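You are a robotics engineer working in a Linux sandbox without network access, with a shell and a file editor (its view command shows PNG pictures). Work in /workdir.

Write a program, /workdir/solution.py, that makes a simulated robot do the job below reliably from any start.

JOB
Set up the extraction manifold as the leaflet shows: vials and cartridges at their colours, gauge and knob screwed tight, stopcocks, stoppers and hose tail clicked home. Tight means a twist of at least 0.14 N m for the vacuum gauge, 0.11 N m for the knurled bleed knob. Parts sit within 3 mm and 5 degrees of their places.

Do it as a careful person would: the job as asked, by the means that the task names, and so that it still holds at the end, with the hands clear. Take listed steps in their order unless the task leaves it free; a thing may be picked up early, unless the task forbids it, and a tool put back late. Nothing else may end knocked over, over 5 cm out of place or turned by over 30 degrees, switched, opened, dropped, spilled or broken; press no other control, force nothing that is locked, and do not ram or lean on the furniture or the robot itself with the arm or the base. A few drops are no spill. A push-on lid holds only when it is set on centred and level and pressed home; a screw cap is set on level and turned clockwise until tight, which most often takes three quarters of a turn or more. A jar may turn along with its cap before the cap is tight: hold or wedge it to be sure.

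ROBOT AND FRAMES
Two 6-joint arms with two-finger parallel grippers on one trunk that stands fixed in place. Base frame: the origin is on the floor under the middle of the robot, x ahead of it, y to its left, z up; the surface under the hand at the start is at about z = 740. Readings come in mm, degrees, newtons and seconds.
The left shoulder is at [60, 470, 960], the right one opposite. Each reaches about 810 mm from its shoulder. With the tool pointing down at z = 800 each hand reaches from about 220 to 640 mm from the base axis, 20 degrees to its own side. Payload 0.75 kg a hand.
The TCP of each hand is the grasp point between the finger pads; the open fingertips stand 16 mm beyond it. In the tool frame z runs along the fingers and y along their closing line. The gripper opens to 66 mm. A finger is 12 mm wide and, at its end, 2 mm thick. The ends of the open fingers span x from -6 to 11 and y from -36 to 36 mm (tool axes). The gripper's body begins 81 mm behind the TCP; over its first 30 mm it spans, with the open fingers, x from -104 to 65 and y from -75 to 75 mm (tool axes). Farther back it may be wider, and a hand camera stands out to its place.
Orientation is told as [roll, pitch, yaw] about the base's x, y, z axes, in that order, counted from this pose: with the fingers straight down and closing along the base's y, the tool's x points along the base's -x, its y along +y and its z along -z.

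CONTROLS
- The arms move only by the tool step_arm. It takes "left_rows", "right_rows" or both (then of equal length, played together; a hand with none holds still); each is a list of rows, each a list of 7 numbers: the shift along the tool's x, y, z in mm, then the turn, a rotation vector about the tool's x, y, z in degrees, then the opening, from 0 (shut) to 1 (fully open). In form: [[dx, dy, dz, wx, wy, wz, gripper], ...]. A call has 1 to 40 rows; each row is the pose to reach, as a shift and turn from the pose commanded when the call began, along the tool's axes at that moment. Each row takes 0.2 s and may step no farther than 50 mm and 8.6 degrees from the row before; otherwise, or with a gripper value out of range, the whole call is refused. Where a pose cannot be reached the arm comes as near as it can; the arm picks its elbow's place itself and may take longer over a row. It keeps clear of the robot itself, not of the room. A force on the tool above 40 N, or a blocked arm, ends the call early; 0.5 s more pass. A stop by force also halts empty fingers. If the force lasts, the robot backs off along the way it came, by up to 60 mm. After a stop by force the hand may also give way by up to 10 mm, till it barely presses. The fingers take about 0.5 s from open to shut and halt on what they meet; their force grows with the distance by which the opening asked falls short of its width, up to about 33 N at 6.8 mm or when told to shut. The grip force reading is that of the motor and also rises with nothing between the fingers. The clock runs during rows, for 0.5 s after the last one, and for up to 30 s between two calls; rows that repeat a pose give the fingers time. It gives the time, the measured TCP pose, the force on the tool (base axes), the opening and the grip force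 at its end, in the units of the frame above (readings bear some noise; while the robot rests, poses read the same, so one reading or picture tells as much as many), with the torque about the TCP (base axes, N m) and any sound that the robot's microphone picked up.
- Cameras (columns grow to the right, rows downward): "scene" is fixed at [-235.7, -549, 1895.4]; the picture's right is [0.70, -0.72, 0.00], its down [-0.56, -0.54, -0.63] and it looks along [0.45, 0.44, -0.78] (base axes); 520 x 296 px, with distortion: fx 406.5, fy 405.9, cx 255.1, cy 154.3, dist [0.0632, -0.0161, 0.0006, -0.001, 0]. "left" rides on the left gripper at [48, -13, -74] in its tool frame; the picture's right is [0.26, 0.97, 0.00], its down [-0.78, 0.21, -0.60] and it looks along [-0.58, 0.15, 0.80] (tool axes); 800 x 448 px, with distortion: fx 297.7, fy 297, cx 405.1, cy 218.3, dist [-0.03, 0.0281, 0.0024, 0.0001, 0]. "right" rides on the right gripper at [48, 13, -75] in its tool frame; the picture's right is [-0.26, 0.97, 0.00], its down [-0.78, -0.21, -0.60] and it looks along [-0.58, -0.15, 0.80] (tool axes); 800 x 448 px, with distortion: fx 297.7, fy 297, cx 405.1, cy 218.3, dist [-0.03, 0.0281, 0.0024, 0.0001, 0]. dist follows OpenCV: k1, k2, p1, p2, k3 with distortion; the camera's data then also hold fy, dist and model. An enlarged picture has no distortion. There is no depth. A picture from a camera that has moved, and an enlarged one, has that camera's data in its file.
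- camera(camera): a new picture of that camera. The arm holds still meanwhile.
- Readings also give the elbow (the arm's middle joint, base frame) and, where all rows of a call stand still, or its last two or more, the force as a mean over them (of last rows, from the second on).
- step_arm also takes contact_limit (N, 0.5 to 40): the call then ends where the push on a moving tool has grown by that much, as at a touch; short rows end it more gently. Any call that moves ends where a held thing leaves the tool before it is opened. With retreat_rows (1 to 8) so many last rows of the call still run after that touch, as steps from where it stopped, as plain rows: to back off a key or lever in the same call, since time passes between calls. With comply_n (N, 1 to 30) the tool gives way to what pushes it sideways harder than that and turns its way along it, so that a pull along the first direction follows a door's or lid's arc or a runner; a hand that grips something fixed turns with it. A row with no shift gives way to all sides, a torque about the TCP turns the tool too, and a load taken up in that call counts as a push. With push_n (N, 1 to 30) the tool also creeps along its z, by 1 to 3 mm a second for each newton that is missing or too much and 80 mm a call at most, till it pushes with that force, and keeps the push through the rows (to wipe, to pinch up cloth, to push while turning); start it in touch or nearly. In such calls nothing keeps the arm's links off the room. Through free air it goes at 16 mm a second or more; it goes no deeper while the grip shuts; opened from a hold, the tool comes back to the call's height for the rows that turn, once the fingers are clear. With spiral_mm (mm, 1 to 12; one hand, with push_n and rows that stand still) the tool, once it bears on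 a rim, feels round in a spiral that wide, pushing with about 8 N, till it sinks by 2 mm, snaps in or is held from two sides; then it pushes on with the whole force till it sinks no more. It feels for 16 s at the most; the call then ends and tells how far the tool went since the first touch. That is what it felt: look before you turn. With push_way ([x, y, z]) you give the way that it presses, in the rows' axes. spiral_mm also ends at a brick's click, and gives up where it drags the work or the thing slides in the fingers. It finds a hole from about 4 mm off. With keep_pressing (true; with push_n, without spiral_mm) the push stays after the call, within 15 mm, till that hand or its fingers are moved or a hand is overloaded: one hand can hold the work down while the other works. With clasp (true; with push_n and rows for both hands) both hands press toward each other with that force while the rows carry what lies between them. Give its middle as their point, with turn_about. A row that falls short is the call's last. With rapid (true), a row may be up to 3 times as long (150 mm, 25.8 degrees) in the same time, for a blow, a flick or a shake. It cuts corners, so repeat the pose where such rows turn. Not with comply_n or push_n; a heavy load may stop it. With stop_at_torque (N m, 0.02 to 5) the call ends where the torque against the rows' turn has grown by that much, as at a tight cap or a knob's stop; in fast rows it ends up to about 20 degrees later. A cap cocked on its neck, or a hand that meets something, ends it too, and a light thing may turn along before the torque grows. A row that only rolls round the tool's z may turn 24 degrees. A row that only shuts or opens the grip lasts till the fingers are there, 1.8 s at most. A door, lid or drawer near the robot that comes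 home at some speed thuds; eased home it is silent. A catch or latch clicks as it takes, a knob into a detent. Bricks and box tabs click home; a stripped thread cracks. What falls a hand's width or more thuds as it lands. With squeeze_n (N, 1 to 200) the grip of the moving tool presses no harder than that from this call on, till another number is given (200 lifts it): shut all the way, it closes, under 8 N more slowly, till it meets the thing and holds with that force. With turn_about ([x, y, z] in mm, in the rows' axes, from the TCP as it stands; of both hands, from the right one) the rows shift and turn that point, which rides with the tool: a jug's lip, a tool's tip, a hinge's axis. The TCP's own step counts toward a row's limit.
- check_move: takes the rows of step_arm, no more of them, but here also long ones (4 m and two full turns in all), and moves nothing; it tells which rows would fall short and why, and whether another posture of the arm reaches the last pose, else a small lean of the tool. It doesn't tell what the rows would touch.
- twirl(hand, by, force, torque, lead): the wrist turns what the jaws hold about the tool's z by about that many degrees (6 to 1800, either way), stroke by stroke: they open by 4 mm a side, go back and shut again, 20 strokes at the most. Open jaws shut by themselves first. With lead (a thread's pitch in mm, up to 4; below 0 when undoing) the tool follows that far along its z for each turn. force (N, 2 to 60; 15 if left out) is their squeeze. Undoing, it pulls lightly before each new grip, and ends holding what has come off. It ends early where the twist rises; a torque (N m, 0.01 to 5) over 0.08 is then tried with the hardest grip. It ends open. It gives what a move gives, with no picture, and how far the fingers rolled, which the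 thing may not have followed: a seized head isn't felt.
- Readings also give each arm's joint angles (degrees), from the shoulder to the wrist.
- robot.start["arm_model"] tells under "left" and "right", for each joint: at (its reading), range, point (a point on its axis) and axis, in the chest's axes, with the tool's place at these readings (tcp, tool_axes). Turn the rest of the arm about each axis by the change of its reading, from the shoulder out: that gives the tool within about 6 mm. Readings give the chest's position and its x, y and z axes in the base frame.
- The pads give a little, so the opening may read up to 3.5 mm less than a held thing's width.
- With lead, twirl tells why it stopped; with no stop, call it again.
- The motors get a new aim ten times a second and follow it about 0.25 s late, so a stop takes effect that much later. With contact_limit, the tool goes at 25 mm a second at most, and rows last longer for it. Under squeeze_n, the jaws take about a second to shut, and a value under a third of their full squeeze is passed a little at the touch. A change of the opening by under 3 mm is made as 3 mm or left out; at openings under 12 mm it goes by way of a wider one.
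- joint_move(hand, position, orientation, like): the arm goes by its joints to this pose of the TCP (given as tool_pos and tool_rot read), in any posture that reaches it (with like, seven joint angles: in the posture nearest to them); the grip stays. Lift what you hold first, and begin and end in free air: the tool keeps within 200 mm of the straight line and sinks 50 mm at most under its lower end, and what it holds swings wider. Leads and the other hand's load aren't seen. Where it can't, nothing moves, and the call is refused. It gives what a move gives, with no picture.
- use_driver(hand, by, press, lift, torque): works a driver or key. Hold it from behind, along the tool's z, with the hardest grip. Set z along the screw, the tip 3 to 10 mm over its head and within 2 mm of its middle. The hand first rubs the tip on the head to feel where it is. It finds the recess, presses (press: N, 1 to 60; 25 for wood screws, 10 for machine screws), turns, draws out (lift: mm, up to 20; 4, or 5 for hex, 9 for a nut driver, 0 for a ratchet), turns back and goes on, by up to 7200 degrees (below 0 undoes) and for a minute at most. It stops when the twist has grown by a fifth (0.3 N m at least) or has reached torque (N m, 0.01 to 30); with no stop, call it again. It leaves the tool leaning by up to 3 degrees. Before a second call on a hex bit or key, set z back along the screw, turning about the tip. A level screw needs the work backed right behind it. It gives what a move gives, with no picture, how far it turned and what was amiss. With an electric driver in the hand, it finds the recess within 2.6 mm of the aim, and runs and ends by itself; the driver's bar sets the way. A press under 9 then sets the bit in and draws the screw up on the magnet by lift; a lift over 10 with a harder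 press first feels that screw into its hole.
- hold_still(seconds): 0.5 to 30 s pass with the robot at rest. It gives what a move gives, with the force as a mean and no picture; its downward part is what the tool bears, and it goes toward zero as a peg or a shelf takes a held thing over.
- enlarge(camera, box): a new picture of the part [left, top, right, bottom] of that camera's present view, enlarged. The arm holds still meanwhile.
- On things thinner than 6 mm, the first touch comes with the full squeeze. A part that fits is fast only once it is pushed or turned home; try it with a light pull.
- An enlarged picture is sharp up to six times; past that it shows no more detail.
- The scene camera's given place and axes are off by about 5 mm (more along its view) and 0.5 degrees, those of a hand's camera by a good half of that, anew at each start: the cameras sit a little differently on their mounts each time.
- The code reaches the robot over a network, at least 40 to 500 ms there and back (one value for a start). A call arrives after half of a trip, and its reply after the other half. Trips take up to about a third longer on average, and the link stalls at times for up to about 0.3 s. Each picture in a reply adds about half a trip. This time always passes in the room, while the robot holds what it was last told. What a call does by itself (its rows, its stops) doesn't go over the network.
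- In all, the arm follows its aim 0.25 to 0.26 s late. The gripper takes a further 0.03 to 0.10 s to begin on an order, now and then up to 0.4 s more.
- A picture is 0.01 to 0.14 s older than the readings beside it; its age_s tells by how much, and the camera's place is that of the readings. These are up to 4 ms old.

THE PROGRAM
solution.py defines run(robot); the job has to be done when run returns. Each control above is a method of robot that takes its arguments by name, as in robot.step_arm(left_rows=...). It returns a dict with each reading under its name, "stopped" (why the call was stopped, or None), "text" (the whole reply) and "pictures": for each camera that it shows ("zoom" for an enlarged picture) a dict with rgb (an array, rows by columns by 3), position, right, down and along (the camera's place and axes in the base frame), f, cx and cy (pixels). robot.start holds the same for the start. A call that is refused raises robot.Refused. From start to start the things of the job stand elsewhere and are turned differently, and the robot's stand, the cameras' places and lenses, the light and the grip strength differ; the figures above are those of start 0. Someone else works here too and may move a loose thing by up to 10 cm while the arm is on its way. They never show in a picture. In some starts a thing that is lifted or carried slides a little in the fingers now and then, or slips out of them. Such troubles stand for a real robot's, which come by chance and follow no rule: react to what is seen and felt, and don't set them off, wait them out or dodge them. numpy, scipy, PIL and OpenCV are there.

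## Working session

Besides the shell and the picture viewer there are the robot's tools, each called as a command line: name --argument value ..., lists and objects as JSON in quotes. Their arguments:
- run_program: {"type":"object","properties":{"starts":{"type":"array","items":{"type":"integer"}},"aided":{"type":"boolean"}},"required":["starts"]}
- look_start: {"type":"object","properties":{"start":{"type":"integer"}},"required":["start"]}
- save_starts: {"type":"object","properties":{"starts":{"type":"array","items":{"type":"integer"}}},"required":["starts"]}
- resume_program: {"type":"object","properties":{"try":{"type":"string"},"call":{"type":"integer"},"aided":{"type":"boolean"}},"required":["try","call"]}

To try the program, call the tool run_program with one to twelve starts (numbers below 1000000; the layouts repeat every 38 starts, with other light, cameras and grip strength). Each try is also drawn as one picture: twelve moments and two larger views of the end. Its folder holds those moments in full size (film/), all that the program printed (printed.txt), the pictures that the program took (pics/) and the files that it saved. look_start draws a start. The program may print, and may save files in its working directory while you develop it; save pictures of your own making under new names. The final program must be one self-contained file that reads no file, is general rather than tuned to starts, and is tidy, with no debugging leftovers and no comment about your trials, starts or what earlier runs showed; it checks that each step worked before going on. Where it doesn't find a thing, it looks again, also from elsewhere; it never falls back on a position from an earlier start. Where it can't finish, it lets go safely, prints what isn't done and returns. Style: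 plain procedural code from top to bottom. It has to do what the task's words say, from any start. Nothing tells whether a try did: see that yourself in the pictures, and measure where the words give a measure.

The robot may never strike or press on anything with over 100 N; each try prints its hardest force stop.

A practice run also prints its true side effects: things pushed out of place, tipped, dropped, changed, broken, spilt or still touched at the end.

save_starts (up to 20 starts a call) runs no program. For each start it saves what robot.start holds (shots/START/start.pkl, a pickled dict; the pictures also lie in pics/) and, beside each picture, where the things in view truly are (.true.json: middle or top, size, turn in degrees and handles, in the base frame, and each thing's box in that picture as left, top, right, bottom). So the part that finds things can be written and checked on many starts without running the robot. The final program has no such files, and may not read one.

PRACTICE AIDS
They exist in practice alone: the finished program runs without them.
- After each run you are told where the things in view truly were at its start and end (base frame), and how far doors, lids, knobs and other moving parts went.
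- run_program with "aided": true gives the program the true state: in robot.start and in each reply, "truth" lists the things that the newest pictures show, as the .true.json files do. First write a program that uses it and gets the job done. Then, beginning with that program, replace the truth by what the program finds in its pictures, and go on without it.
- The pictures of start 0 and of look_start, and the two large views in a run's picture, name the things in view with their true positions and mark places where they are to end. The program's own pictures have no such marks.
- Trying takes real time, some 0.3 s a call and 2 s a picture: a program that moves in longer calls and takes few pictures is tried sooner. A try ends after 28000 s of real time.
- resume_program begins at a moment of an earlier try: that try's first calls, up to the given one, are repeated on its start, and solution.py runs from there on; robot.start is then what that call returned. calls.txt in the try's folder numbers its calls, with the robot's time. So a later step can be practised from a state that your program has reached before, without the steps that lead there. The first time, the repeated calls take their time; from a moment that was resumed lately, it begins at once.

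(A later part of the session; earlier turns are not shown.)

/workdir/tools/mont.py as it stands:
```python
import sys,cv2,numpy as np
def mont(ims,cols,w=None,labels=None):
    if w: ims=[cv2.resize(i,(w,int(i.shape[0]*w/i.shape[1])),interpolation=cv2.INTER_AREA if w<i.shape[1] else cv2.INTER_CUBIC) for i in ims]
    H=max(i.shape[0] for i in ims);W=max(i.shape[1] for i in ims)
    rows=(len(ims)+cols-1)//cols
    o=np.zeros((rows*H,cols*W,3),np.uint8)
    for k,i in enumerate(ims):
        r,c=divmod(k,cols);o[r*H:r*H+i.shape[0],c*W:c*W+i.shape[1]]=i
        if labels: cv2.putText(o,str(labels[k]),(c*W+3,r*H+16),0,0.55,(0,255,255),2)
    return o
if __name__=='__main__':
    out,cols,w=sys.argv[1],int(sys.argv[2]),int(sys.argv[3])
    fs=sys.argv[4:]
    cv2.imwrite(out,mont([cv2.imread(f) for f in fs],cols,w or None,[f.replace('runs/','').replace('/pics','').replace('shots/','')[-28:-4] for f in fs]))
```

run_program --starts '[0]' --aided true

```text
start 0: the program ran to its end; ended at 7 s after 10 calls; force stops 0; side effects: none; picture: runs/004_start0/film.png
truly, at the start (base frame, mm): glass manifold chamber middle [436.0, 187.0, 797.0], turned 65.0 degrees; vial carrier middle [283.0, 522.0, 788.0], turned -91.0 degrees; manifold cover middle [618.0, 541.0, 772.0], turned -147.0 degrees; red collection vial middle [382.0, 501.0, 786.0], turned 145.0 degrees; red extraction cartridge middle [442.0, -133.0, 790.0], turned -95.0 degrees; yellow collection vial middle [409.0, 657.0, 786.0], turned 171.0 degrees; yellow extraction cartridge middle [667.0, -170.0, 782.0], turned 42.0 degrees; green collection vial middle [391.0, 412.0, 786.0], turned -88.0 degrees; green extraction cartridge middle [544.0, -97.0, 782.0], turned -31.0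 degrees; blue collection vial middle [448.0, 540.0, 786.0], turned -27.0 degrees; blue extraction cartridge middle [535.0, -164.0, 782.0], turned -137.0 degrees; stopcock middle [382.0, -84.0, 769.0], turned -95.0 degrees; stopcock middle [378.0, -127.0, 769.0], turned -95.0 degrees; stopcock middle [375.0, -171.0, 769.0], turned -95.0 degrees; stopcock middle [556.0, -351.0, 745.0], turned -31.0 degrees; port stopper middle [326.0, -79.0, 763.0], turned -95.0 degrees
truly, at the end (base frame, mm): glass manifold chamber middle [436.0, 187.0, 797.0], turned 65.0 degrees; vial carrier middle [283.0, 522.0, 788.0], turned -91.0 degrees; manifold cover middle [618.0, 541.0, 772.0], turned -147.0 degrees; red collection vial middle [382.0, 501.0, 786.0], turned 145.0 degrees; red extraction cartridge middle [442.0, -133.0, 790.0], turned -95.0 degrees; yellow collection vial middle [409.0, 657.0, 786.0], turned 171.0 degrees; yellow extraction cartridge middle [667.0, -170.0, 782.0], turned 42.0 degrees; green collection vial middle [391.0, 412.0, 786.0], turned -88.0 degrees; green extraction cartridge middle [544.0, -97.0, 782.0], turned -31.0 degrees; blue collection vial middle [448.0, 540.0, 786.0], turned -27.0 degrees; stopcock middle [382.0, -84.0, 769.0], turned -95.0 degrees; stopcock middle [378.0, -127.0, 769.0], turned -95.0 degrees; stopcock middle [375.0, -171.0, 769.0], turned -95.0 degrees; stopcock middle [556.0, -351.0, 745.0], turned -31.0 degrees; port stopper middle [326.0, -79.0, 763.0], turned -95.0 degrees; port stopper middle [322.0, -123.0, 763.0], turned -95.0 degrees
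width: 65.9
right_grasp_force: 0.0
right_joint angles: [30.5, -14.0, 0.0, 108.1, 0.0, 87.2, 30.5]
right_elbow: [47.0, -477.0, 1266.0]
chest position: [0.1, -0.1, 960.0]
chest axes: [[1.0, 0.0, 0.0], [0.0, 1.0, 0.0], [0.0, 0.0, 1.0]]
time_s: 3.3
left_tool_pos: [465.8, 80.9, 1051.3]
left_tool_rot: [0.8, -33.5, -0.4]
left_contact_force: [-10.9, 13.2, -4.6]
left_torque: [0.17, 0.28, 0.14]
left_width: 65.9
left_grasp_force: 0.0
left_joint angles: [52.9, 27.4, 0.0, 59.0, -27.6, 74.3, 55.7]
left_elbow: [175.1, 318.2, 1199.0]
right_tool_pos: [300.9, -328.7, 1043.6]
right_tool_rot: [-0.7, 1.1, -0.1]
right_contact_force: [6.9, 6.3, 4.7]
right_torque: [-0.09, 0.27, -0.02]
right_width: 65.9
right_grasp_force: 0.2
right_joint angles: [30.4, -14.1, 0.0, 108.4, 0.0, 87.1, 30.5]
right_elbow: [47.0, -477.9, 1265.0]
chest position: [0.1, -0.1, 960.0]
chest axes: [[1.0, 0.0, 0.0], [0.0, 1.0, 0.0], [0.0, 0.0, 1.0]]
taken dict_keys(['stopped', 'text', 'taken', 'truth', 'pictures'])
{'position': array([ 386.5,   67. , 1086.4]), 'right': array([-0.2125,  0.9686, -0.1293]), 'down': array([0.3143, 0.193 , 0.9295]), 'along': array([ 0.9253,  0.1569, -0.3455]), 'f': 586.0, 'cx': 410.1, 'cy': 436.5, 'age_s': 0.041, 'rgb': (448, 800, 3)}
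{'position': array([ 386.6,   67. , 1086.4]), 'right': array([-0.2124,  0.9685, -0.1296]), 'down': array([0.3141, 0.1933, 0.9295]), 'along': array([ 0.9254,  0.1568, -0.3453]), 'f': 589.2, 'cx': 410.1, 'cy': 213.8, 'age_s': 0.029, 'rgb': (448, 800, 3)}
{'position': array([ 386.6,   67. , 1086.4]), 'right': array([-0.2124,  0.9685, -0.1298]), 'down': array([0.3139, 0.1934, 0.9295]), 'along': array([ 0.9254,  0.1567, -0.3451]), 'f': 1163.9, 'cx': 617.7, 'cy': 867.2, 'age_s': 0.05, 'rgb': (448, 800, 3)}
{'position': array([ 386.7,   66.9, 1086.5]), 'right': array([-0.2124,  0.9685, -0.1301]), 'down': array([0.3137, 0.1936, 0.9295]), 'along': array([ 0.9255,  0.1566, -0.345 ]), 'f': 1163.0, 'cx': 25.5, 'cy': 866.5, 'age_s': 0.028, 'rgb': (448, 800, 3)}
{'position': array([ 386.8,   66.9, 1086.5]), 'right': array([-0.2123,  0.9685, -0.1303]), 'down': array([0.3135, 0.1938, 0.9296]), 'along': array([ 0.9256,  0.1566, -0.3448]), 'f': 1172.4, 'cx': 619.5, 'cy': 472.9, 'age_s': 0.05, 'rgb': (448, 800, 3)}
{'position': array([ 386.8,   66.9, 1086.5]), 'right': array([-0.2123,  0.9684, -0.1305]), 'down': array([0.3133, 0.1939, 0.9296]), 'along': array([ 0.9256,  0.1565, -0.3447]), 'f': 1171.6, 'cx': 22.8, 'cy': 472.9, 'age_s': 0.024, 'rgb': (448, 800, 3)}
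taken
```

```bash
cd /workdir; ls -R runs/004_start0; head -c 1500 runs/004_start0/printed.txt; cat runs/004_start0/calls.txt; python3 tools/mont.py v/a.png 2 0 runs/004_start0/pics/*{left,zoom}*.png
```

```text
runs/004_start0:
calls.txt
film
film.png
pics
printed.txt
solution.py

runs/004_start0/film:
00_0s.png
01_0s.png
02_5s.png
03_5s.png
04_5s.png
05_5s.png
06_7s.png
07_7s.png
08_7s.png
09_7s.png
10_7s.png
11_7s.png

runs/004_start0/pics:
000_left.json
000_left.png
000_right.json
000_right.png
000_scene.json
000_scene.png
003_left.json
003_left.png
004_zoom.json
004_zoom.png
005_zoom.json
005_zoom.png
006_zoom.json
006_zoom.png
008_zoom.json
008_zoom.png
009_zoom.json
009_zoom.png
010_zoom.json
010_zoom.png
011_scene.json
011_scene.png
/workdir/runs/004_start0 ['.link', 'solution.py', 'printed.txt', 'pics'] True
['Refused', '__class__', '__delattr__', '__dict__', '__dir__', '__doc__', '__eq__', '__firstlineno__', '__format__', '__ge__', '__getattr__', '__getattribute__', '__getstate__', '__gt__', '__hash__', '__init__', '__init_subclass__', '__le__', '__lt__', '__module__', '__ne__', '__new__', '__reduce__', '__reduce_ex__', '__repr__', '__setattr__', '__sizeof__', '__static_attributes__', '__str__', '__subclasshook__', '__weakref__', '_answer', '_n', 'start']
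[{'name': 'glass manifold chamber', 'centre': [436.0, 187.0, 797.0], 'size': [348.0, 110.0, 115.0], 'yaw': 65.0, 'tilt': 0, 'foot_top_z': [740.0, 855.0]}, {'name': 'vial carrier', 'centre': [283.0, 522.0, 788.0], 'size': [220.0, 90.0, 96.0], 'yaw': -91.0, 'tilt': 0, 'foot_top_z': [740.0, 836.0]}, {'name': 'manifold cover', 'centre': [618.0, 541.0, 772.0], 'size': [240.0, 110.0, 64.0], 'yaw': -147.0, 'tilt': 0, 'foot_top_z': [740.0, 804.0]}, {'name': 'red collection vial', 'centre': [382.0, 501.0, 786.0], 'size': [28.0, 28.0, 92.0], 'yaw': 145.0, 'tilt': 0, 'foot_top_z': [740.0, 832.0]}, {'name': 'red extraction cartridge', 'centre': [442.0, -133.0, 790.0], 'size': [27.0, 27.0, 85.0], 'yaw': -95.0, 'tilt': 0, 'foot_top_z': [748.0, 833.0]}, {'name': 'yellow collection vial', 'centre': [409.0, 657.0, 786.0], 'size': [28.0, 28.0, 92.0], 'yaw': 171.0, 'tilt': 0, 'foot_top_z': [740.0, 832.0]}, {'name': 'yellow extraction cartridge', 'centre': [667.0, -170.01 1.7 s joint_move
2 3.3 s joint_move
3 3.6 s camera
4 4.1 s enlarge
5 4.6 s enlarge
6 5.1 s enlarge
7 5.6 s enlarge
8 6.0 s enlarge
9 6.6 s enlarge
10 7.0 s camera
```

View /workdir/v/a.png

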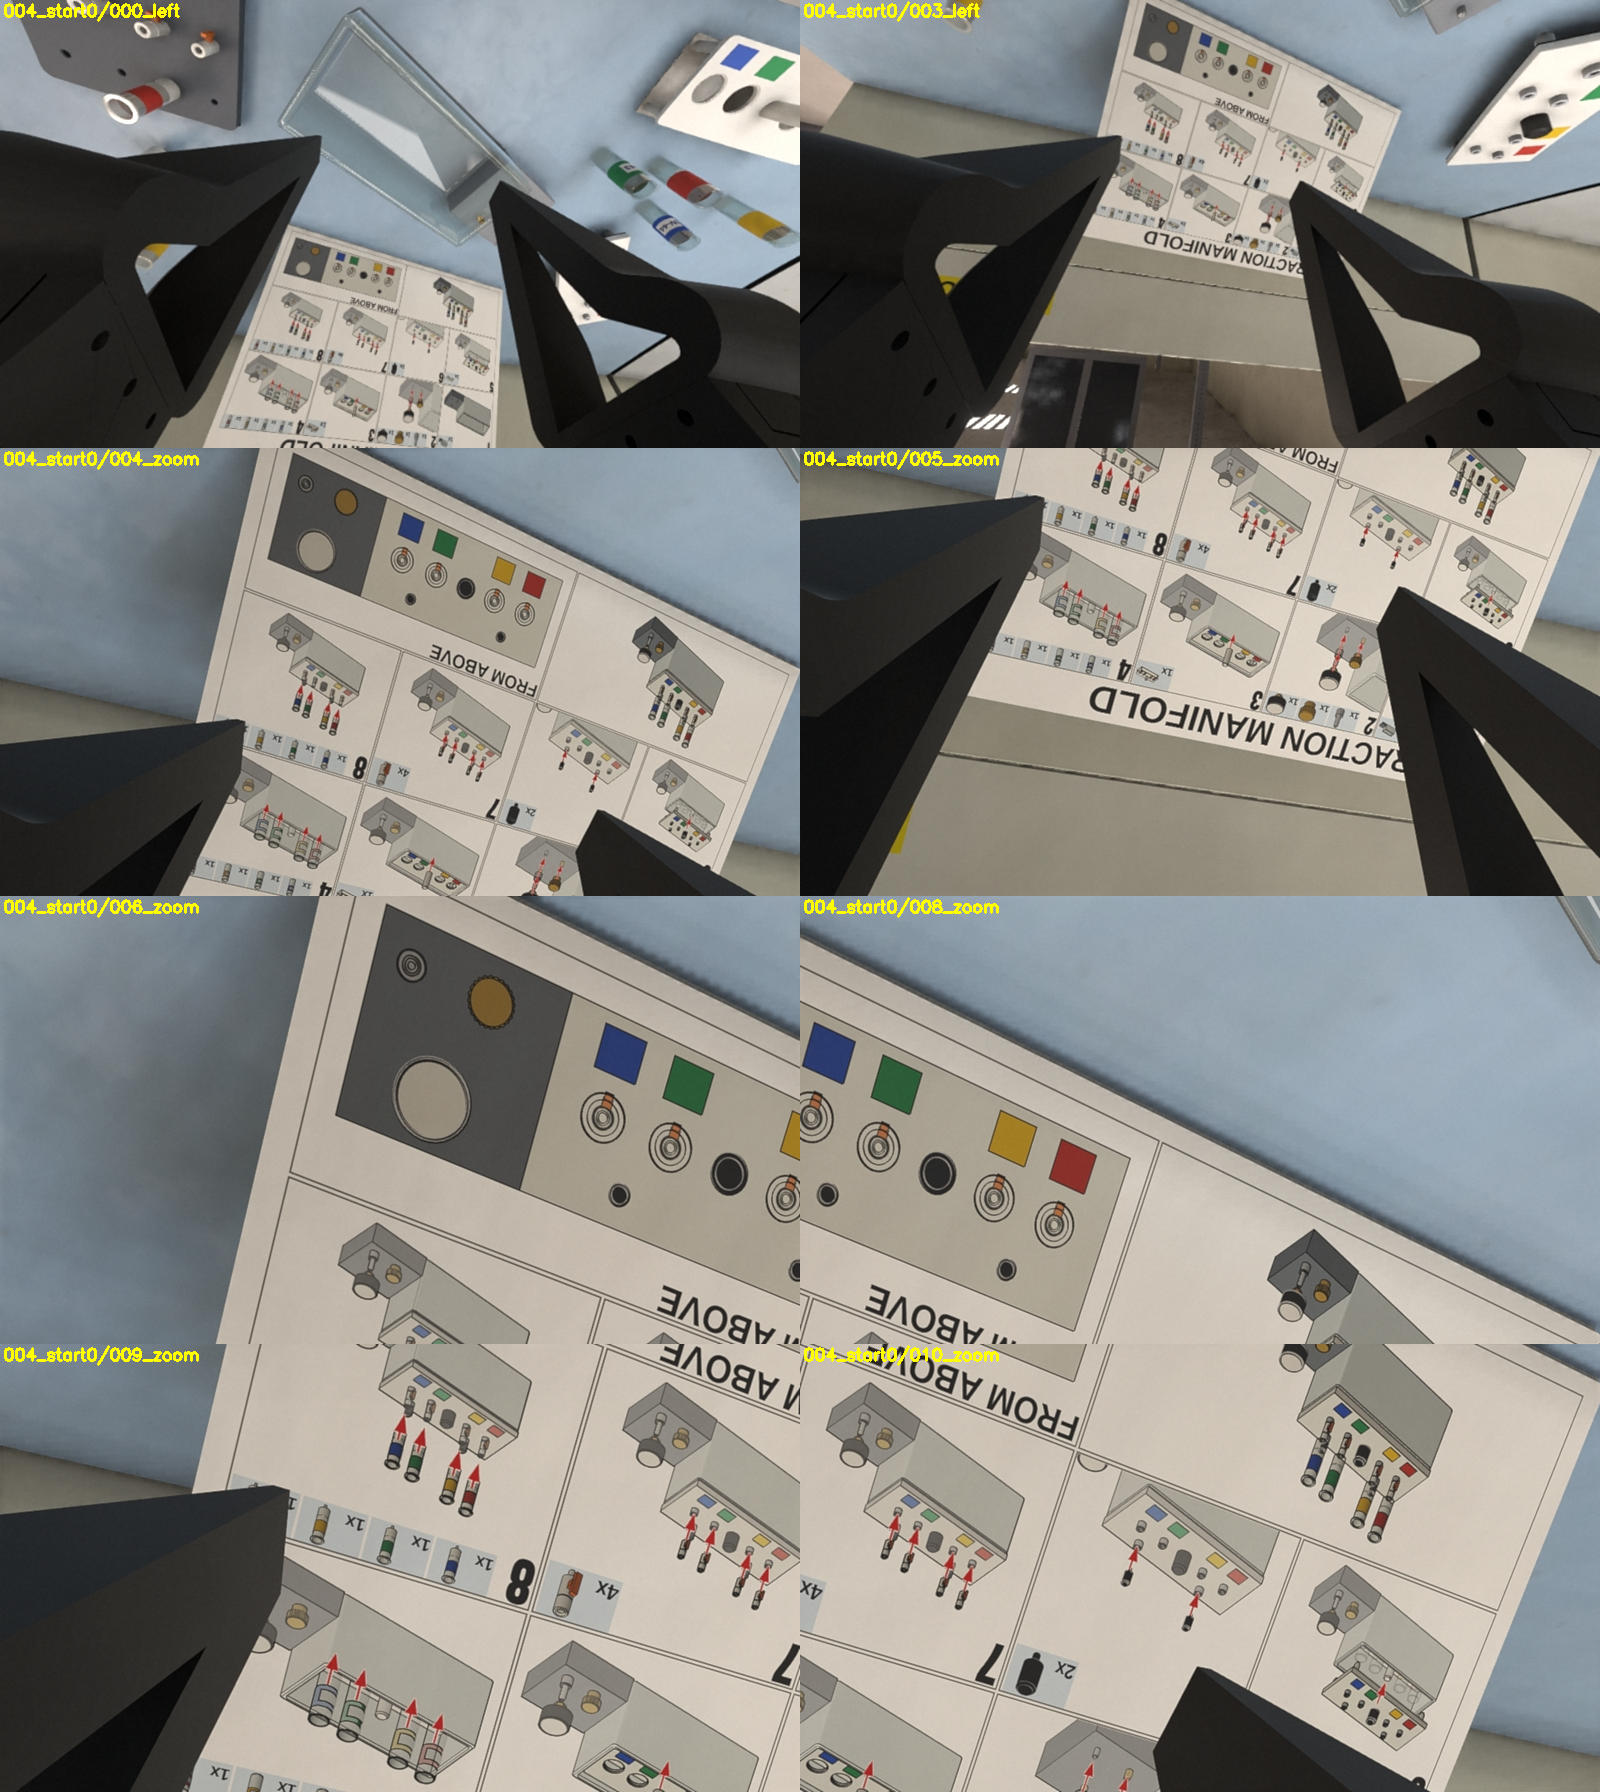

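View /workdir/runs/004_start0/film.png

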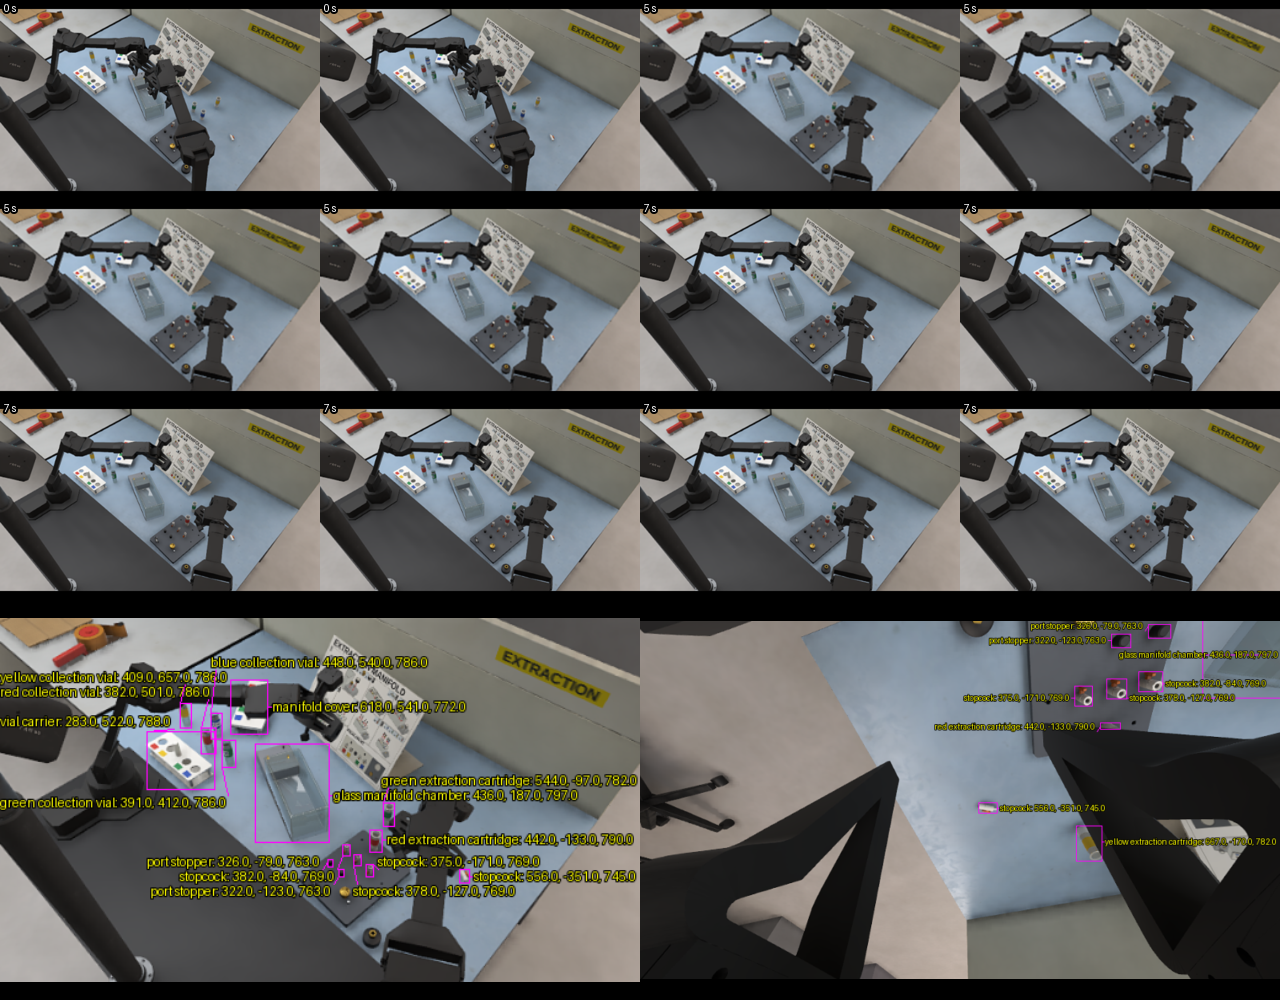

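```bash
cd /workdir; python3 - <<'E'
import json,pickle,numpy as np
names=set()
for s in range(38):
    t=json.load(open(f'shots/{s}/pics/000_scene.true.json'))['things']
    st=pickle.load(open(f'shots/{s}/start.pkl','rb'))
    def f(o): return f"({o['centre'][0]:.0f},{o['centre'][1]:.0f},{o['centre'][2]:.0f}|{o['yaw']:.0f}|{o['tilt']})"
    d={}
    for o in t: d.setdefault(o['name'],[]).append(o); names.add(o['name'])
    g=lambda k:' '.join(f(o) for n in d if k in n for o in d[n])
    print(s,'CH',g('chamber'),'CAR',g('carrier'),'COV',g('cover'),'sh',st['arm_model']['left']['point'][1],st['chest position'])
    print('    V',g(' vial'),'\n    C',g('cartridge'),'\n    S',g('stopcock'),' P',g('stopper'),' O',[(n,f(o),o['size']) for n in d for o in d[n] if not any(k in n for k in('chamber','vial','cover','cartr','stop'))])
print(names)
E
```

```text
0 CH (436,187,797|65|0) CAR (283,522,788|-91|0) COV (618,541,772|-147|0) sh [60.0, 470.0, 0.0] [0.1, -0.1, 960.0]
    V (382,501,786|145|0) (409,657,786|171|0) (391,412,786|-88|0) (448,540,786|-27|0) 
    C (442,-133,790|-95|0) (667,-170,782|42|0) (544,-97,782|-31|0) (535,-164,782|-137|0) 
    S (382,-84,769|-95|0) (378,-127,769|-95|0) (375,-171,769|-95|0) (556,-351,745|-31|90)  P (326,-79,763|-95|0)  O []
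1 CH (346,165,797|-83|0) CAR (287,511,788|-86|0) COV (609,613,772|117|0) sh [60.0, 470.0, 0.0] [0.2, 0.1, 960.1]
    V (443,475,786|-54|0) (385,661,786|-34|0) (559,246,786|150|0) (449,592,786|26|0) 
    C (498,-140,790|-89|0) (635,-130,782|-35|0) (577,87,782|-126|0) 
    S (392,-38,745|75|90) (434,-141,769|-89|0) (435,-185,769|-89|0) (525,-320,745|90|90)  P (377,-99,763|-89|0) (378,-143,763|-89|0)  O []
2 CH (484,82,797|-112|0) CAR (285,332,788|-98|0) COV (630,462,772|167|0) sh [60.0, 470.0, 0.0] [-0.2, 0.2, 960.0]
    V (518,335,786|-68|0) (444,568,786|79|0) (424,349,786|-74|0) (409,438,786|78|0) 
    C (608,-142,782|-15|0) (534,-410,782|90|0) (552,-137,782|-115|0) (584,-193,782|-150|0) 
    S (398,-153,745|91|90) (441,-233,769|-90|0) (441,-277,769|-90|0) (445,-423,745|163|90)  P (385,-189,763|-90|0)  O []
3 CH (492,68,797|-90|0) CAR (264,417,788|-91|0) COV (642,477,772|-173|0) sh [60.0, 470.0, 0.0] [-0.0, 0.2, 959.9]
    V (402,388,786|-64|0) (499,579,786|-174|0) (314,215,786|-116|0) (369,464,786|-93|0) 
    C (693,-208,782|168|0) (505,-321,790|-90|0) (369,-40,782|47|0) (610,-245,782|-176|0) 
    S (406,-123,745|179|90) (441,-233,769|-90|0) (441,-277,769|-90|0) (428,-414,745|-10|90)  P (385,-189,763|-90|0)  O []
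4 CH (455,171,797|97|0) CAR (271,500,788|-85|0) COV (642,546,772|13|0) sh [60.0, 470.0, 0.0] [-0.0, 0.1, 960.2]
    V (423,508,786|-165|0) (411,678,786|178|0) (460,436,786|110|0) (447,620,786|93|0) 
    C (505,-133,790|-90|0) (638,-208,782|-132|0) (482,-41,782|76|0) (505,-177,790|-90|0) 
    S (336,28,745|161|90) (441,-133,769|-90|0) (441,-177,769|-90|0) (441,-221,769|-90|0)  P (385,-89,763|-90|0)  O []
5 CH (464,98,797|-118|0) CAR (285,434,788|-97|0) COV (647,490,772|-170|0) sh [60.0, 470.0, 0.0] [-0.1, 0.1, 959.8]
    V (297,267,786|-102|0) (454,536,786|55|0) (448,378,786|116|0) (385,371,786|151|0) 
    C (607,-168,782|174|0) (505,-321,790|-90|0) (563,-118,782|134|0) (546,-282,782|82|0) 
    S (499,-113,745|67|90) (441,-233,769|-90|0) (441,-277,769|-90|0) (456,-394,745|-83|90)  P (385,-233,763|-90|0)  O []
6 CH (451,72,797|153|0) CAR (280,450,788|-81|0) COV (612,487,772|-143|0) sh [60.0, 470.0, 0.0] [-0.0, 0.0, 960.0]
    V (407,364,786|168|0) (448,539,786|-137|0) (431,262,786|-50|0) (378,444,786|-86|0) 
    C (445,-240,790|-68|0) (620,-225,782|88|0) (564,-171,782|76|0) (462,-281,790|-68|0) 
    S (468,-114,745|11|90) (386,-264,769|-68|0) (402,-305,769|-68|0) (396,-404,745|-157|90)  P (317,-244,763|-68|0)  O []
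7 CH (466,190,797|81|0) CAR (277,497,788|-94|0) COV (598,540,772|-175|0) sh [60.0, 470.0, 0.0] [0.2, -0.1, 960.1]
    V (331,306,786|161|0) (383,694,786|-167|0) (480,438,786|24|0) (391,642,786|-112|0) 
    C (596,-146,782|-31|0) (505,-221,790|-90|0) (536,2,752|-6|88) (573,-215,782|83|0) 
    S (419,-48,745|92|90) (441,-133,769|-90|0) (441,-177,769|-90|0) (559,-289,745|14|90)  P (387,-27,746|10|90)  O []
8 CH (415,192,797|-54|0) CAR (282,512,788|-99|0) COV (554,517,772|-67|0) sh [60.0, 470.0, 0.0] [0.1, -0.1, 960.1]
    V (376,505,786|-95|0) (525,706,786|165|0) (391,402,786|-106|0) (409,592,786|-9|0) 
    C (619,-148,782|-47|0) (427,-326,752|173|89) (434,-193,790|-92|0) 
    S (417,-30,745|-130|90) (372,-147,769|-92|0) (370,-191,769|-92|0) (369,-235,769|-92|0)  P (329,-42,746|-151|90)  O [('vacuum gauge', '(241,-275,760|100|63)', [44.0, 44.0, 37.0])]
9 CH (461,196,797|-90|0) CAR (295,417,788|-106|0) COV (580,586,772|160|0) sh [60.0, 470.0, 0.0] [0.0, -0.2, 960.0]
    V (515,449,786|-121|0) (353,703,786|-10|0) (447,443,786|-148|0) (408,515,786|119|0) 
    C (450,-97,790|-91|0) (696,-145,782|-170|0) (544,-69,782|-158|0) (449,-141,790|-91|0) 
    S (386,-52,769|-91|0) (386,-96,769|-91|0) (385,-140,769|-91|0) (553,-229,745|135|90)  P (330,-51,763|-91|0)  O []
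10 CH (402,251,797|-157|0) CAR (248,608,788|-89|0) COV (530,637,772|91|0) sh [60.0, 470.0, 0.0] [0.1, -0.2, 960.0]
    V (422,461,786|11|0) (354,729,786|36|0) (241,429,786|-117|0) (379,624,786|-141|0) 
    C (408,-27,790|-102|0) (589,-133,782|-115|0) (552,-56,782|-116|0) (399,-70,790|-102|0) 
    S (360,78,745|94|90) (345,-14,769|-102|0) (336,-57,769|-102|0) (483,-68,745|-8|90)  P (299,41,763|-102|0)  O []
11 CH (380,199,797|2|0) CAR (258,486,788|-96|0) COV (613,595,772|-16|0) sh [60.0, 470.0, 0.0] [-0.1, -0.1, 960.0]
    V (405,538,786|-57|0) (391,721,786|-104|0) (484,407,786|-101|0) (399,618,786|87|0) 
    C (552,-85,782|-158|0) (608,-222,782|172|0) (367,82,782|-122|0) (512,-191,752|90|89) 
    S (505,15,745|-25|90) (349,-125,769|-85|0) (353,-168,769|-85|0) (356,-212,769|-85|0)  P (364,12,746|-17|90)  O []
12 CH (406,148,797|-41|0) CAR (303,444,788|-75|0) COV (554,535,772|-116|0) sh [60.0, 470.0, 0.0] [-0.1, -0.0, 960.0]
    V (417,468,786|-99|0) (363,625,786|-150|0) (467,370,786|-164|0) (413,529,786|-155|0) 
    C (666,-161,782|-32|0) (654,-250,782|165|0) (557,-61,782|-83|0) (480,-148,790|-83|0) 
    S (406,-69,769|-83|0) (411,-112,769|-83|0) (417,-156,769|-83|0) (492,-305,745|-57|90)  P (351,-75,763|-83|0)  O []
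13 CH (482,265,797|-91|0) CAR (304,556,788|-102|0) COV (655,662,772|-67|0) sh [60.0, 470.0, 0.0] [0.2, 0.2, 959.9]
    V (484,534,786|38|0) (516,594,786|105|0) (354,350,786|-151|0) (492,649,786|-39|0) 
    C (548,-5,782|12|0) (526,-215,752|-172|89) (505,11,790|-90|0) (564,51,782|-92|0) 
    S (377,127,745|87|90) (441,-33,769|-90|0) (441,-77,769|-90|0) (360,-186,745|46|90)  P (376,76,746|41|90)  O []
14 CH (334,300,797|-125|0) CAR (251,618,788|-97|0) COV (470,610,772|-90|0) sh [60.0, 470.0, 0.0] [-0.0, 0.1, 959.8]
    V (349,568,786|-88|0) (354,783,786|20|0) (362,509,786|-92|0) (359,629,786|60|0) 
    C (544,107,782|-92|0) (513,-148,782|-156|0) (423,-2,790|-89|0) (425,-90,790|-89|0) 
    S (290,75,745|-129|90) (360,-48,769|-89|0) (361,-91,769|-89|0) (362,-135,769|-89|0)  P (303,-5,763|-89|0)  O []
15 CH (417,129,797|6|0) CAR (242,349,788|-87|0) COV (531,487,772|-100|0) sh [60.0, 470.0, 0.0] [-0.2, 0.1, 959.8]
    V (412,451,786|-77|0) (363,611,786|-72|0) (349,266,786|-60|0) (418,364,786|-113|0) 
    C (455,-183,790|-90|0) (532,-226,782|-159|0) (552,-107,782|-70|0) (455,-227,790|-90|0) 
    S (446,-79,745|-105|90) (391,-183,769|-90|0) (391,-227,769|-90|0) (493,-357,745|-152|90)  P (278,11,746|-5|90)  O []
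16 CH (391,131,797|-167|0) CAR (250,460,788|-90|0) COV (507,522,772|-67|0) sh [60.0, 470.0, 0.0] [-0.0, -0.1, 959.9]
    V (364,317,786|-91|0) (248,615,786|100|0) (358,367,786|175|0) (340,540,786|104|0) 
    C (619,-71,782|-39|0) (532,-339,782|-140|0) (514,-50,782|147|0) (515,-168,782|16|0) 
    S (498,-105,745|-75|90) (391,-183,769|-90|0) (391,-227,769|-90|0) (342,-341,745|-131|90)  P (335,-139,763|-90|0)  O []
17 CH (482,269,797|-92|0) CAR (296,537,788|-79|0) COV (590,616,772|-85|0) sh [60.0, 470.0, 0.0] [0.0, 0.0, 960.1]
    V (468,598,786|-157|0) (360,835,786|128|0) (345,376,786|-159|0) (416,576,786|-98|0) 
    C (598,39,782|44|0) (611,-47,782|88|0) (574,163,782|-89|0) (505,-77,790|-90|0) 
    S (441,11,769|-90|0) (441,-33,769|-90|0) (441,-77,769|-90|0) (583,-205,745|-28|90)  P (382,61,746|153|90)  O []
18 CH (435,104,797|62|0) CAR (282,451,788|-80|0) COV (608,513,772|76|0) sh [60.0, 470.0, 0.0] [0.2, 0.1, 960.0]
    V (488,378,786|-37|0) (450,580,786|-111|0) (461,321,786|-119|0) (441,529,786|-108|0) 
    C (505,-233,790|-90|0) (535,-397,752|-144|88) (602,-144,782|174|0) (581,-271,782|134|0) 
    S (473,-151,745|-62|90) (441,-233,769|-90|0) (441,-277,769|-90|0) (502,-402,745|99|90)  P (314,-123,746|-44|90)  O []
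19 CH (440,160,797|-50|0) CAR (308,470,788|-81|0) COV (624,593,772|-65|0) sh [60.0, 470.0, 0.0] [0.2, -0.0, 960.0]
    V (468,404,786|-114|0) (409,687,786|77|0) (409,424,786|-99|0) (405,552,786|25|0) 
    C (583,-80,782|-129|0) (515,-315,752|-170|88) (482,-98,790|-93|0) (580,-160,782|29|0) 
    S (419,-94,769|-93|0) (416,-138,769|-93|0) (413,-182,769|-93|0) (423,-319,745|174|90)  P (363,-91,763|-93|0)  O []
20 CH (470,70,797|-1|0) CAR (273,442,788|-88|0) COV (642,458,772|104|0) sh [60.0, 470.0, 0.0] [0.0, -0.1, 960.1]
    V (302,274,786|-84|0) (363,494,786|-129|0) (469,276,786|-95|0) (489,462,786|-128|0) 
    C (621,-194,782|18|0) (636,-271,782|145|0) (469,-174,790|-102|0) (683,-182,782|60|0) 
    S (406,-160,769|-102|0) (397,-203,769|-102|0) (388,-246,769|-102|0) (580,-270,745|30|90)  P (351,-149,763|-102|0)  O []
21 CH (552,135,797|-80|0) CAR (340,420,788|-94|0) COV (736,495,772|141|0) sh [60.0, 470.0, 0.0] [0.0, 0.3, 959.9]
    V (565,407,786|-102|0) (556,533,786|-119|0) (433,303,786|59|0) (480,462,786|-147|0) 
    C (578,-81,782|-41|0) (630,-149,782|-79|0) (519,-78,782|95|0) (555,-227,790|-90|0) 
    S (491,-139,769|-90|0) (491,-183,769|-90|0) (491,-227,769|-90|0) (469,-337,745|100|90)  P (425,-33,746|94|90)  O []
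22 CH (394,248,797|146|0) CAR (239,597,788|-89|0) COV (528,648,772|-22|0) sh [60.0, 470.0, 0.0] [-0.0, 0.0, 960.1]
    V (378,521,786|-85|0) (348,677,786|125|0) (437,433,786|-156|0) (329,560,786|69|0) 
    C (572,-100,782|3|0) (510,-190,782|123|0) (554,9,782|58|0) (431,-172,790|-89|0) 
    S (422,45,745|128|90) (366,-129,769|-89|0) (367,-173,769|-89|0) (367,-217,769|-89|0)  P (361,50,746|-44|90)  O []
23 CH (424,258,797|-162|0) CAR (295,533,788|-80|0) COV (566,723,772|78|0) sh [60.0, 470.0, 0.0] [-0.0, 0.1, 960.0]
    V (425,534,786|-123|0) (382,738,786|-97|0) (480,496,786|-22|0) (428,661,786|-102|0) 
    C (456,-27,790|-65|0) (671,-79,782|-105|0) (596,100,782|54|0) (654,-13,782|-178|0) 
    S (333,8,745|-124|90) (398,-54,769|-65|0) (416,-94,769|-65|0) (435,-134,769|-65|0)  P (328,-38,763|-65|0)  O []
24 CH (479,91,797|-90|0) CAR (284,386,788|-91|0) COV (614,449,772|17|0) sh [60.0, 470.0, 0.0] [-0.0, -0.1, 959.9]
    V (369,401,786|-112|0) (433,632,786|168|0) (409,352,786|-177|0) (329,550,786|-81|0) 
    C (505,-233,790|-90|0) (616,-269,782|159|0) (604,-162,782|-18|0) (662,-210,782|55|0) 
    S (590,-5,745|-134|90) (441,-233,769|-90|0) (441,-277,769|-90|0) (602,-365,745|-31|90)  P (385,-233,763|-90|0)  O []
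25 CH (409,256,797|4|0) CAR (289,500,788|-90|0) COV (560,525,772|-70|0) sh [60.0, 470.0, 0.0] [-0.0, 0.1, 960.1]
    V (385,482,786|-88|0) (370,653,786|149|0) (405,399,786|-153|0) (370,554,786|-90|0) 
    C (655,-168,782|129|0) (499,-206,782|44|0) (584,16,752|89|89) (641,-106,782|-153|0) 
    S (420,3,769|-87|0) (422,-41,769|-87|0) (424,-85,769|-87|0) (395,-230,745|-122|90)  P (364,0,763|-87|0)  O []
26 CH (479,268,797|-127|0) CAR (276,606,788|-93|0) COV (633,641,772|27|0) sh [60.0, 470.0, 0.0] [0.1, -0.0, 959.8]
    V (464,629,786|-128|0) (417,827,786|115|0) (298,440,786|-105|0) (401,565,786|163|0) 
    C (591,10,752|97|88) (601,-166,782|17|0) (602,37,783|-150|2) (640,-23,757|-91|77) 
    S (441,11,769|-90|0) (441,-33,769|-90|0) (441,-77,769|-90|0) (461,-194,745|176|90)  P (385,11,763|-90|0)  O []
27 CH (423,57,797|112|0) CAR (279,389,788|-89|0) COV (636,449,772|-97|0) sh [60.0, 470.0, 0.0] [0.1, -0.0, 960.1]
    V (522,327,786|-81|0) (477,499,786|74|0) (404,334,786|-80|0) (383,463,786|67|0) 
    C (608,-240,782|-106|0) (682,-214,782|161|0) (600,-191,752|80|88) (505,-277,790|-90|0) 
    S (441,-189,769|-90|0) (441,-233,769|-90|0) (441,-277,769|-90|0) (546,-391,745|-9|90)  P (406,-150,746|-180|90)  O []
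28 CH (405,216,797|142|0) CAR (273,598,788|-94|0) COV (578,574,772|-175|0) sh [60.0, 470.0, 0.0] [-0.2, 0.1, 960.0]
    V (401,517,786|-86|0) (514,707,786|122|0) (421,455,786|165|0) (412,616,786|107|0) 
    C (467,-134,790|-94|0) (626,-145,782|-83|0) (510,-119,782|85|0) (560,-188,752|79|89) 
    S (407,-85,769|-94|0) (404,-129,769|-94|0) (400,-173,769|-94|0) (397,-217,769|-94|0)  P (536,-12,746|174|90)  O []
29 CH (481,174,797|-89|0) CAR (271,516,788|-94|0) COV (691,552,772|-3|0) sh [60.0, 470.0, 0.0] [-0.2, 0.3, 960.2]
    V (373,391,786|139|0) (439,615,786|72|0) (361,253,786|-83|0) (479,428,786|-65|0) 
    C (505,-133,790|-90|0) (598,-229,752|-93|88) (505,-38,782|79|0) (619,-105,782|-42|0) 
    S (441,-89,769|-90|0) (441,-133,769|-90|0) (441,-177,769|-90|0) (496,-275,745|-85|90)  P (377,83,746|83|90)  O []
30 CH (542,192,797|-82|0) CAR (338,483,788|-88|0) COV (598,540,772|-101|0) sh [60.0, 470.0, 0.0] [-0.1, -0.0, 959.9]
    V (455,484,786|-14|0) (425,603,786|-9|0) (394,301,786|9|0) (485,562,786|34|0) 
    C (555,-133,790|-90|0) (562,-299,782|50|0) (582,-23,752|-5|88) (615,-184,782|-85|0) 
    S (491,-41,745|163|90) (491,-133,769|-90|0) (491,-177,769|-90|0) (491,-221,769|-90|0)  P (407,-8,746|177|90)  O []
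31 CH (360,144,797|-89|0) CAR (257,510,788|-88|0) COV (588,558,772|-155|0) sh [60.0, 470.0, 0.0] [0.3, -0.1, 960.1]
    V (468,398,786|-52|0) (345,567,786|-160|0) (524,338,786|-154|0) (410,415,786|-59|0) 
    C (539,-174,782|-75|0) (674,-131,782|118|0) (493,-17,782|-24|0) (450,-199,790|-85|0) 
    S (379,-117,769|-85|0) (382,-161,769|-85|0) (386,-205,769|-85|0) (545,-244,745|-179|90)  P (323,-122,763|-85|0)  O []
32 CH (469,236,797|-98|0) CAR (276,648,788|-92|0) COV (584,584,772|95|0) sh [60.0, 470.0, 0.0] [0.1, -0.1, 960.0]
    V (324,480,786|-23|0) (446,674,786|139|0) (428,500,786|147|0) (390,611,786|-20|0) 
    C (505,-33,790|-90|0) (505,-205,782|-77|0) (601,122,782|99|0) (670,-64,782|130|0) 
    S (441,11,769|-90|0) (441,-33,769|-90|0) (441,-77,769|-90|0) (374,-179,745|161|90)  P (385,11,763|-90|0)  O []
33 CH (414,142,797|128|0) CAR (257,555,788|-100|0) COV (525,577,772|168|0) sh [60.0, 470.0, 0.0] [0.0, 0.1, 960.2]
    V (545,379,786|58|0) (364,618,786|-81|0) (384,405,786|160|0) (391,464,786|-65|0) 
    C (455,-133,790|-90|0) (434,-336,782|-61|0) (529,-105,782|175|0) (598,-54,782|-151|0) 
    S (391,-89,769|-90|0) (391,-133,769|-90|0) (391,-177,769|-90|0) (231,-259,745|73|90)  P (335,-89,763|-90|0)  O []
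34 CH (377,64,797|-89|0) CAR (285,398,788|-96|0) COV (560,244,772|-102|0) sh [60.0, 470.0, 0.0] [0.1, -0.1, 960.1]
    V (390,391,786|-5|0) (467,491,786|101|0) (268,139,786|-101|0) (481,418,786|-52|0) 
    C (677,-205,782|-159|0) (614,-327,782|-77|0) (595,-139,782|168|0) (622,-249,782|-179|0) 
    S (506,-69,745|-170|90) (441,-233,769|-90|0) (441,-277,769|-90|0) (418,-424,745|141|90)  P (414,-142,746|43|90)  O []
35 CH (441,262,797|90|0) CAR (283,639,788|-95|0) COV (631,688,772|-73|0) sh [60.0, 470.0, 0.0] [0.0, 0.1, 959.9]
    V (399,507,786|64|0) (395,739,786|105|0) (470,543,786|131|0) (458,684,786|-59|0) 
    C (505,-33,790|-90|0) (496,-209,752|-166|88) (586,136,782|-62|0) (646,-48,782|175|0) 
    S (298,176,745|107|90) (441,-33,769|-90|0) (441,-77,769|-90|0) (423,-186,745|73|90)  P (385,11,763|-90|0)  O []
36 CH (400,185,797|-25|0) CAR (264,446,788|-89|0) COV (500,587,772|86|0) sh [60.0, 470.0, 0.0] [0.1, -0.2, 960.1]
    V (387,549,786|-112|0) (338,664,786|136|0) (385,357,786|5|0) (284,591,786|-11|0) 
    C (569,-52,782|-7|0) (581,-195,782|-107|0) (548,-17,752|100|88) (616,-115,782|-163|0) 
    S (368,7,745|100|90) (391,-83,769|-90|0) (391,-127,769|-90|0) (426,-247,745|80|90)  P (286,33,746|-146|90)  O []
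37 CH (450,209,797|152|0) CAR (280,484,788|-81|0) COV (586,593,772|-136|0) sh [60.0, 470.0, 0.0] [0.1, 0.0, 960.0]
    V (458,388,786|-63|0) (341,640,786|-106|0) (376,423,786|153|0) (399,586,786|16|0) 
    C (471,-62,782|46|0) (512,-310,782|-56|0) (547,-23,782|-116|0) (632,-210,782|38|0) 
    S (429,-138,769|-96|0) (425,-182,769|-96|0) (420,-226,769|-96|0) (416,-270,769|-96|0)  P (332,-64,746|-174|90)  O []
{'red collection vial', 'blue extraction cartridge', 'manifold cover', 'green collection vial', 'stopcock', 'vial carrier', 'blue collection vial', 'yellow collection vial', 'green extraction cartridge', 'yellow extraction cartridge', 'vacuum gauge', 'red extraction cartridge', 'port stopper', 'glass manifold chamber'}
```

```bash
cd /workdir; python3 tools/mont.py v/a.png 3 640 shots/{12,13,14,15,16,17,18,19,20,21,22,23,24}/pics/000_scene.png;  python3 tools/mont.py v/b.png 3 640 shots/{25,26,27,28,29,30,31,32,33,34,35,36,37}/pics/000_scene.png
```

```text
(no output)
```

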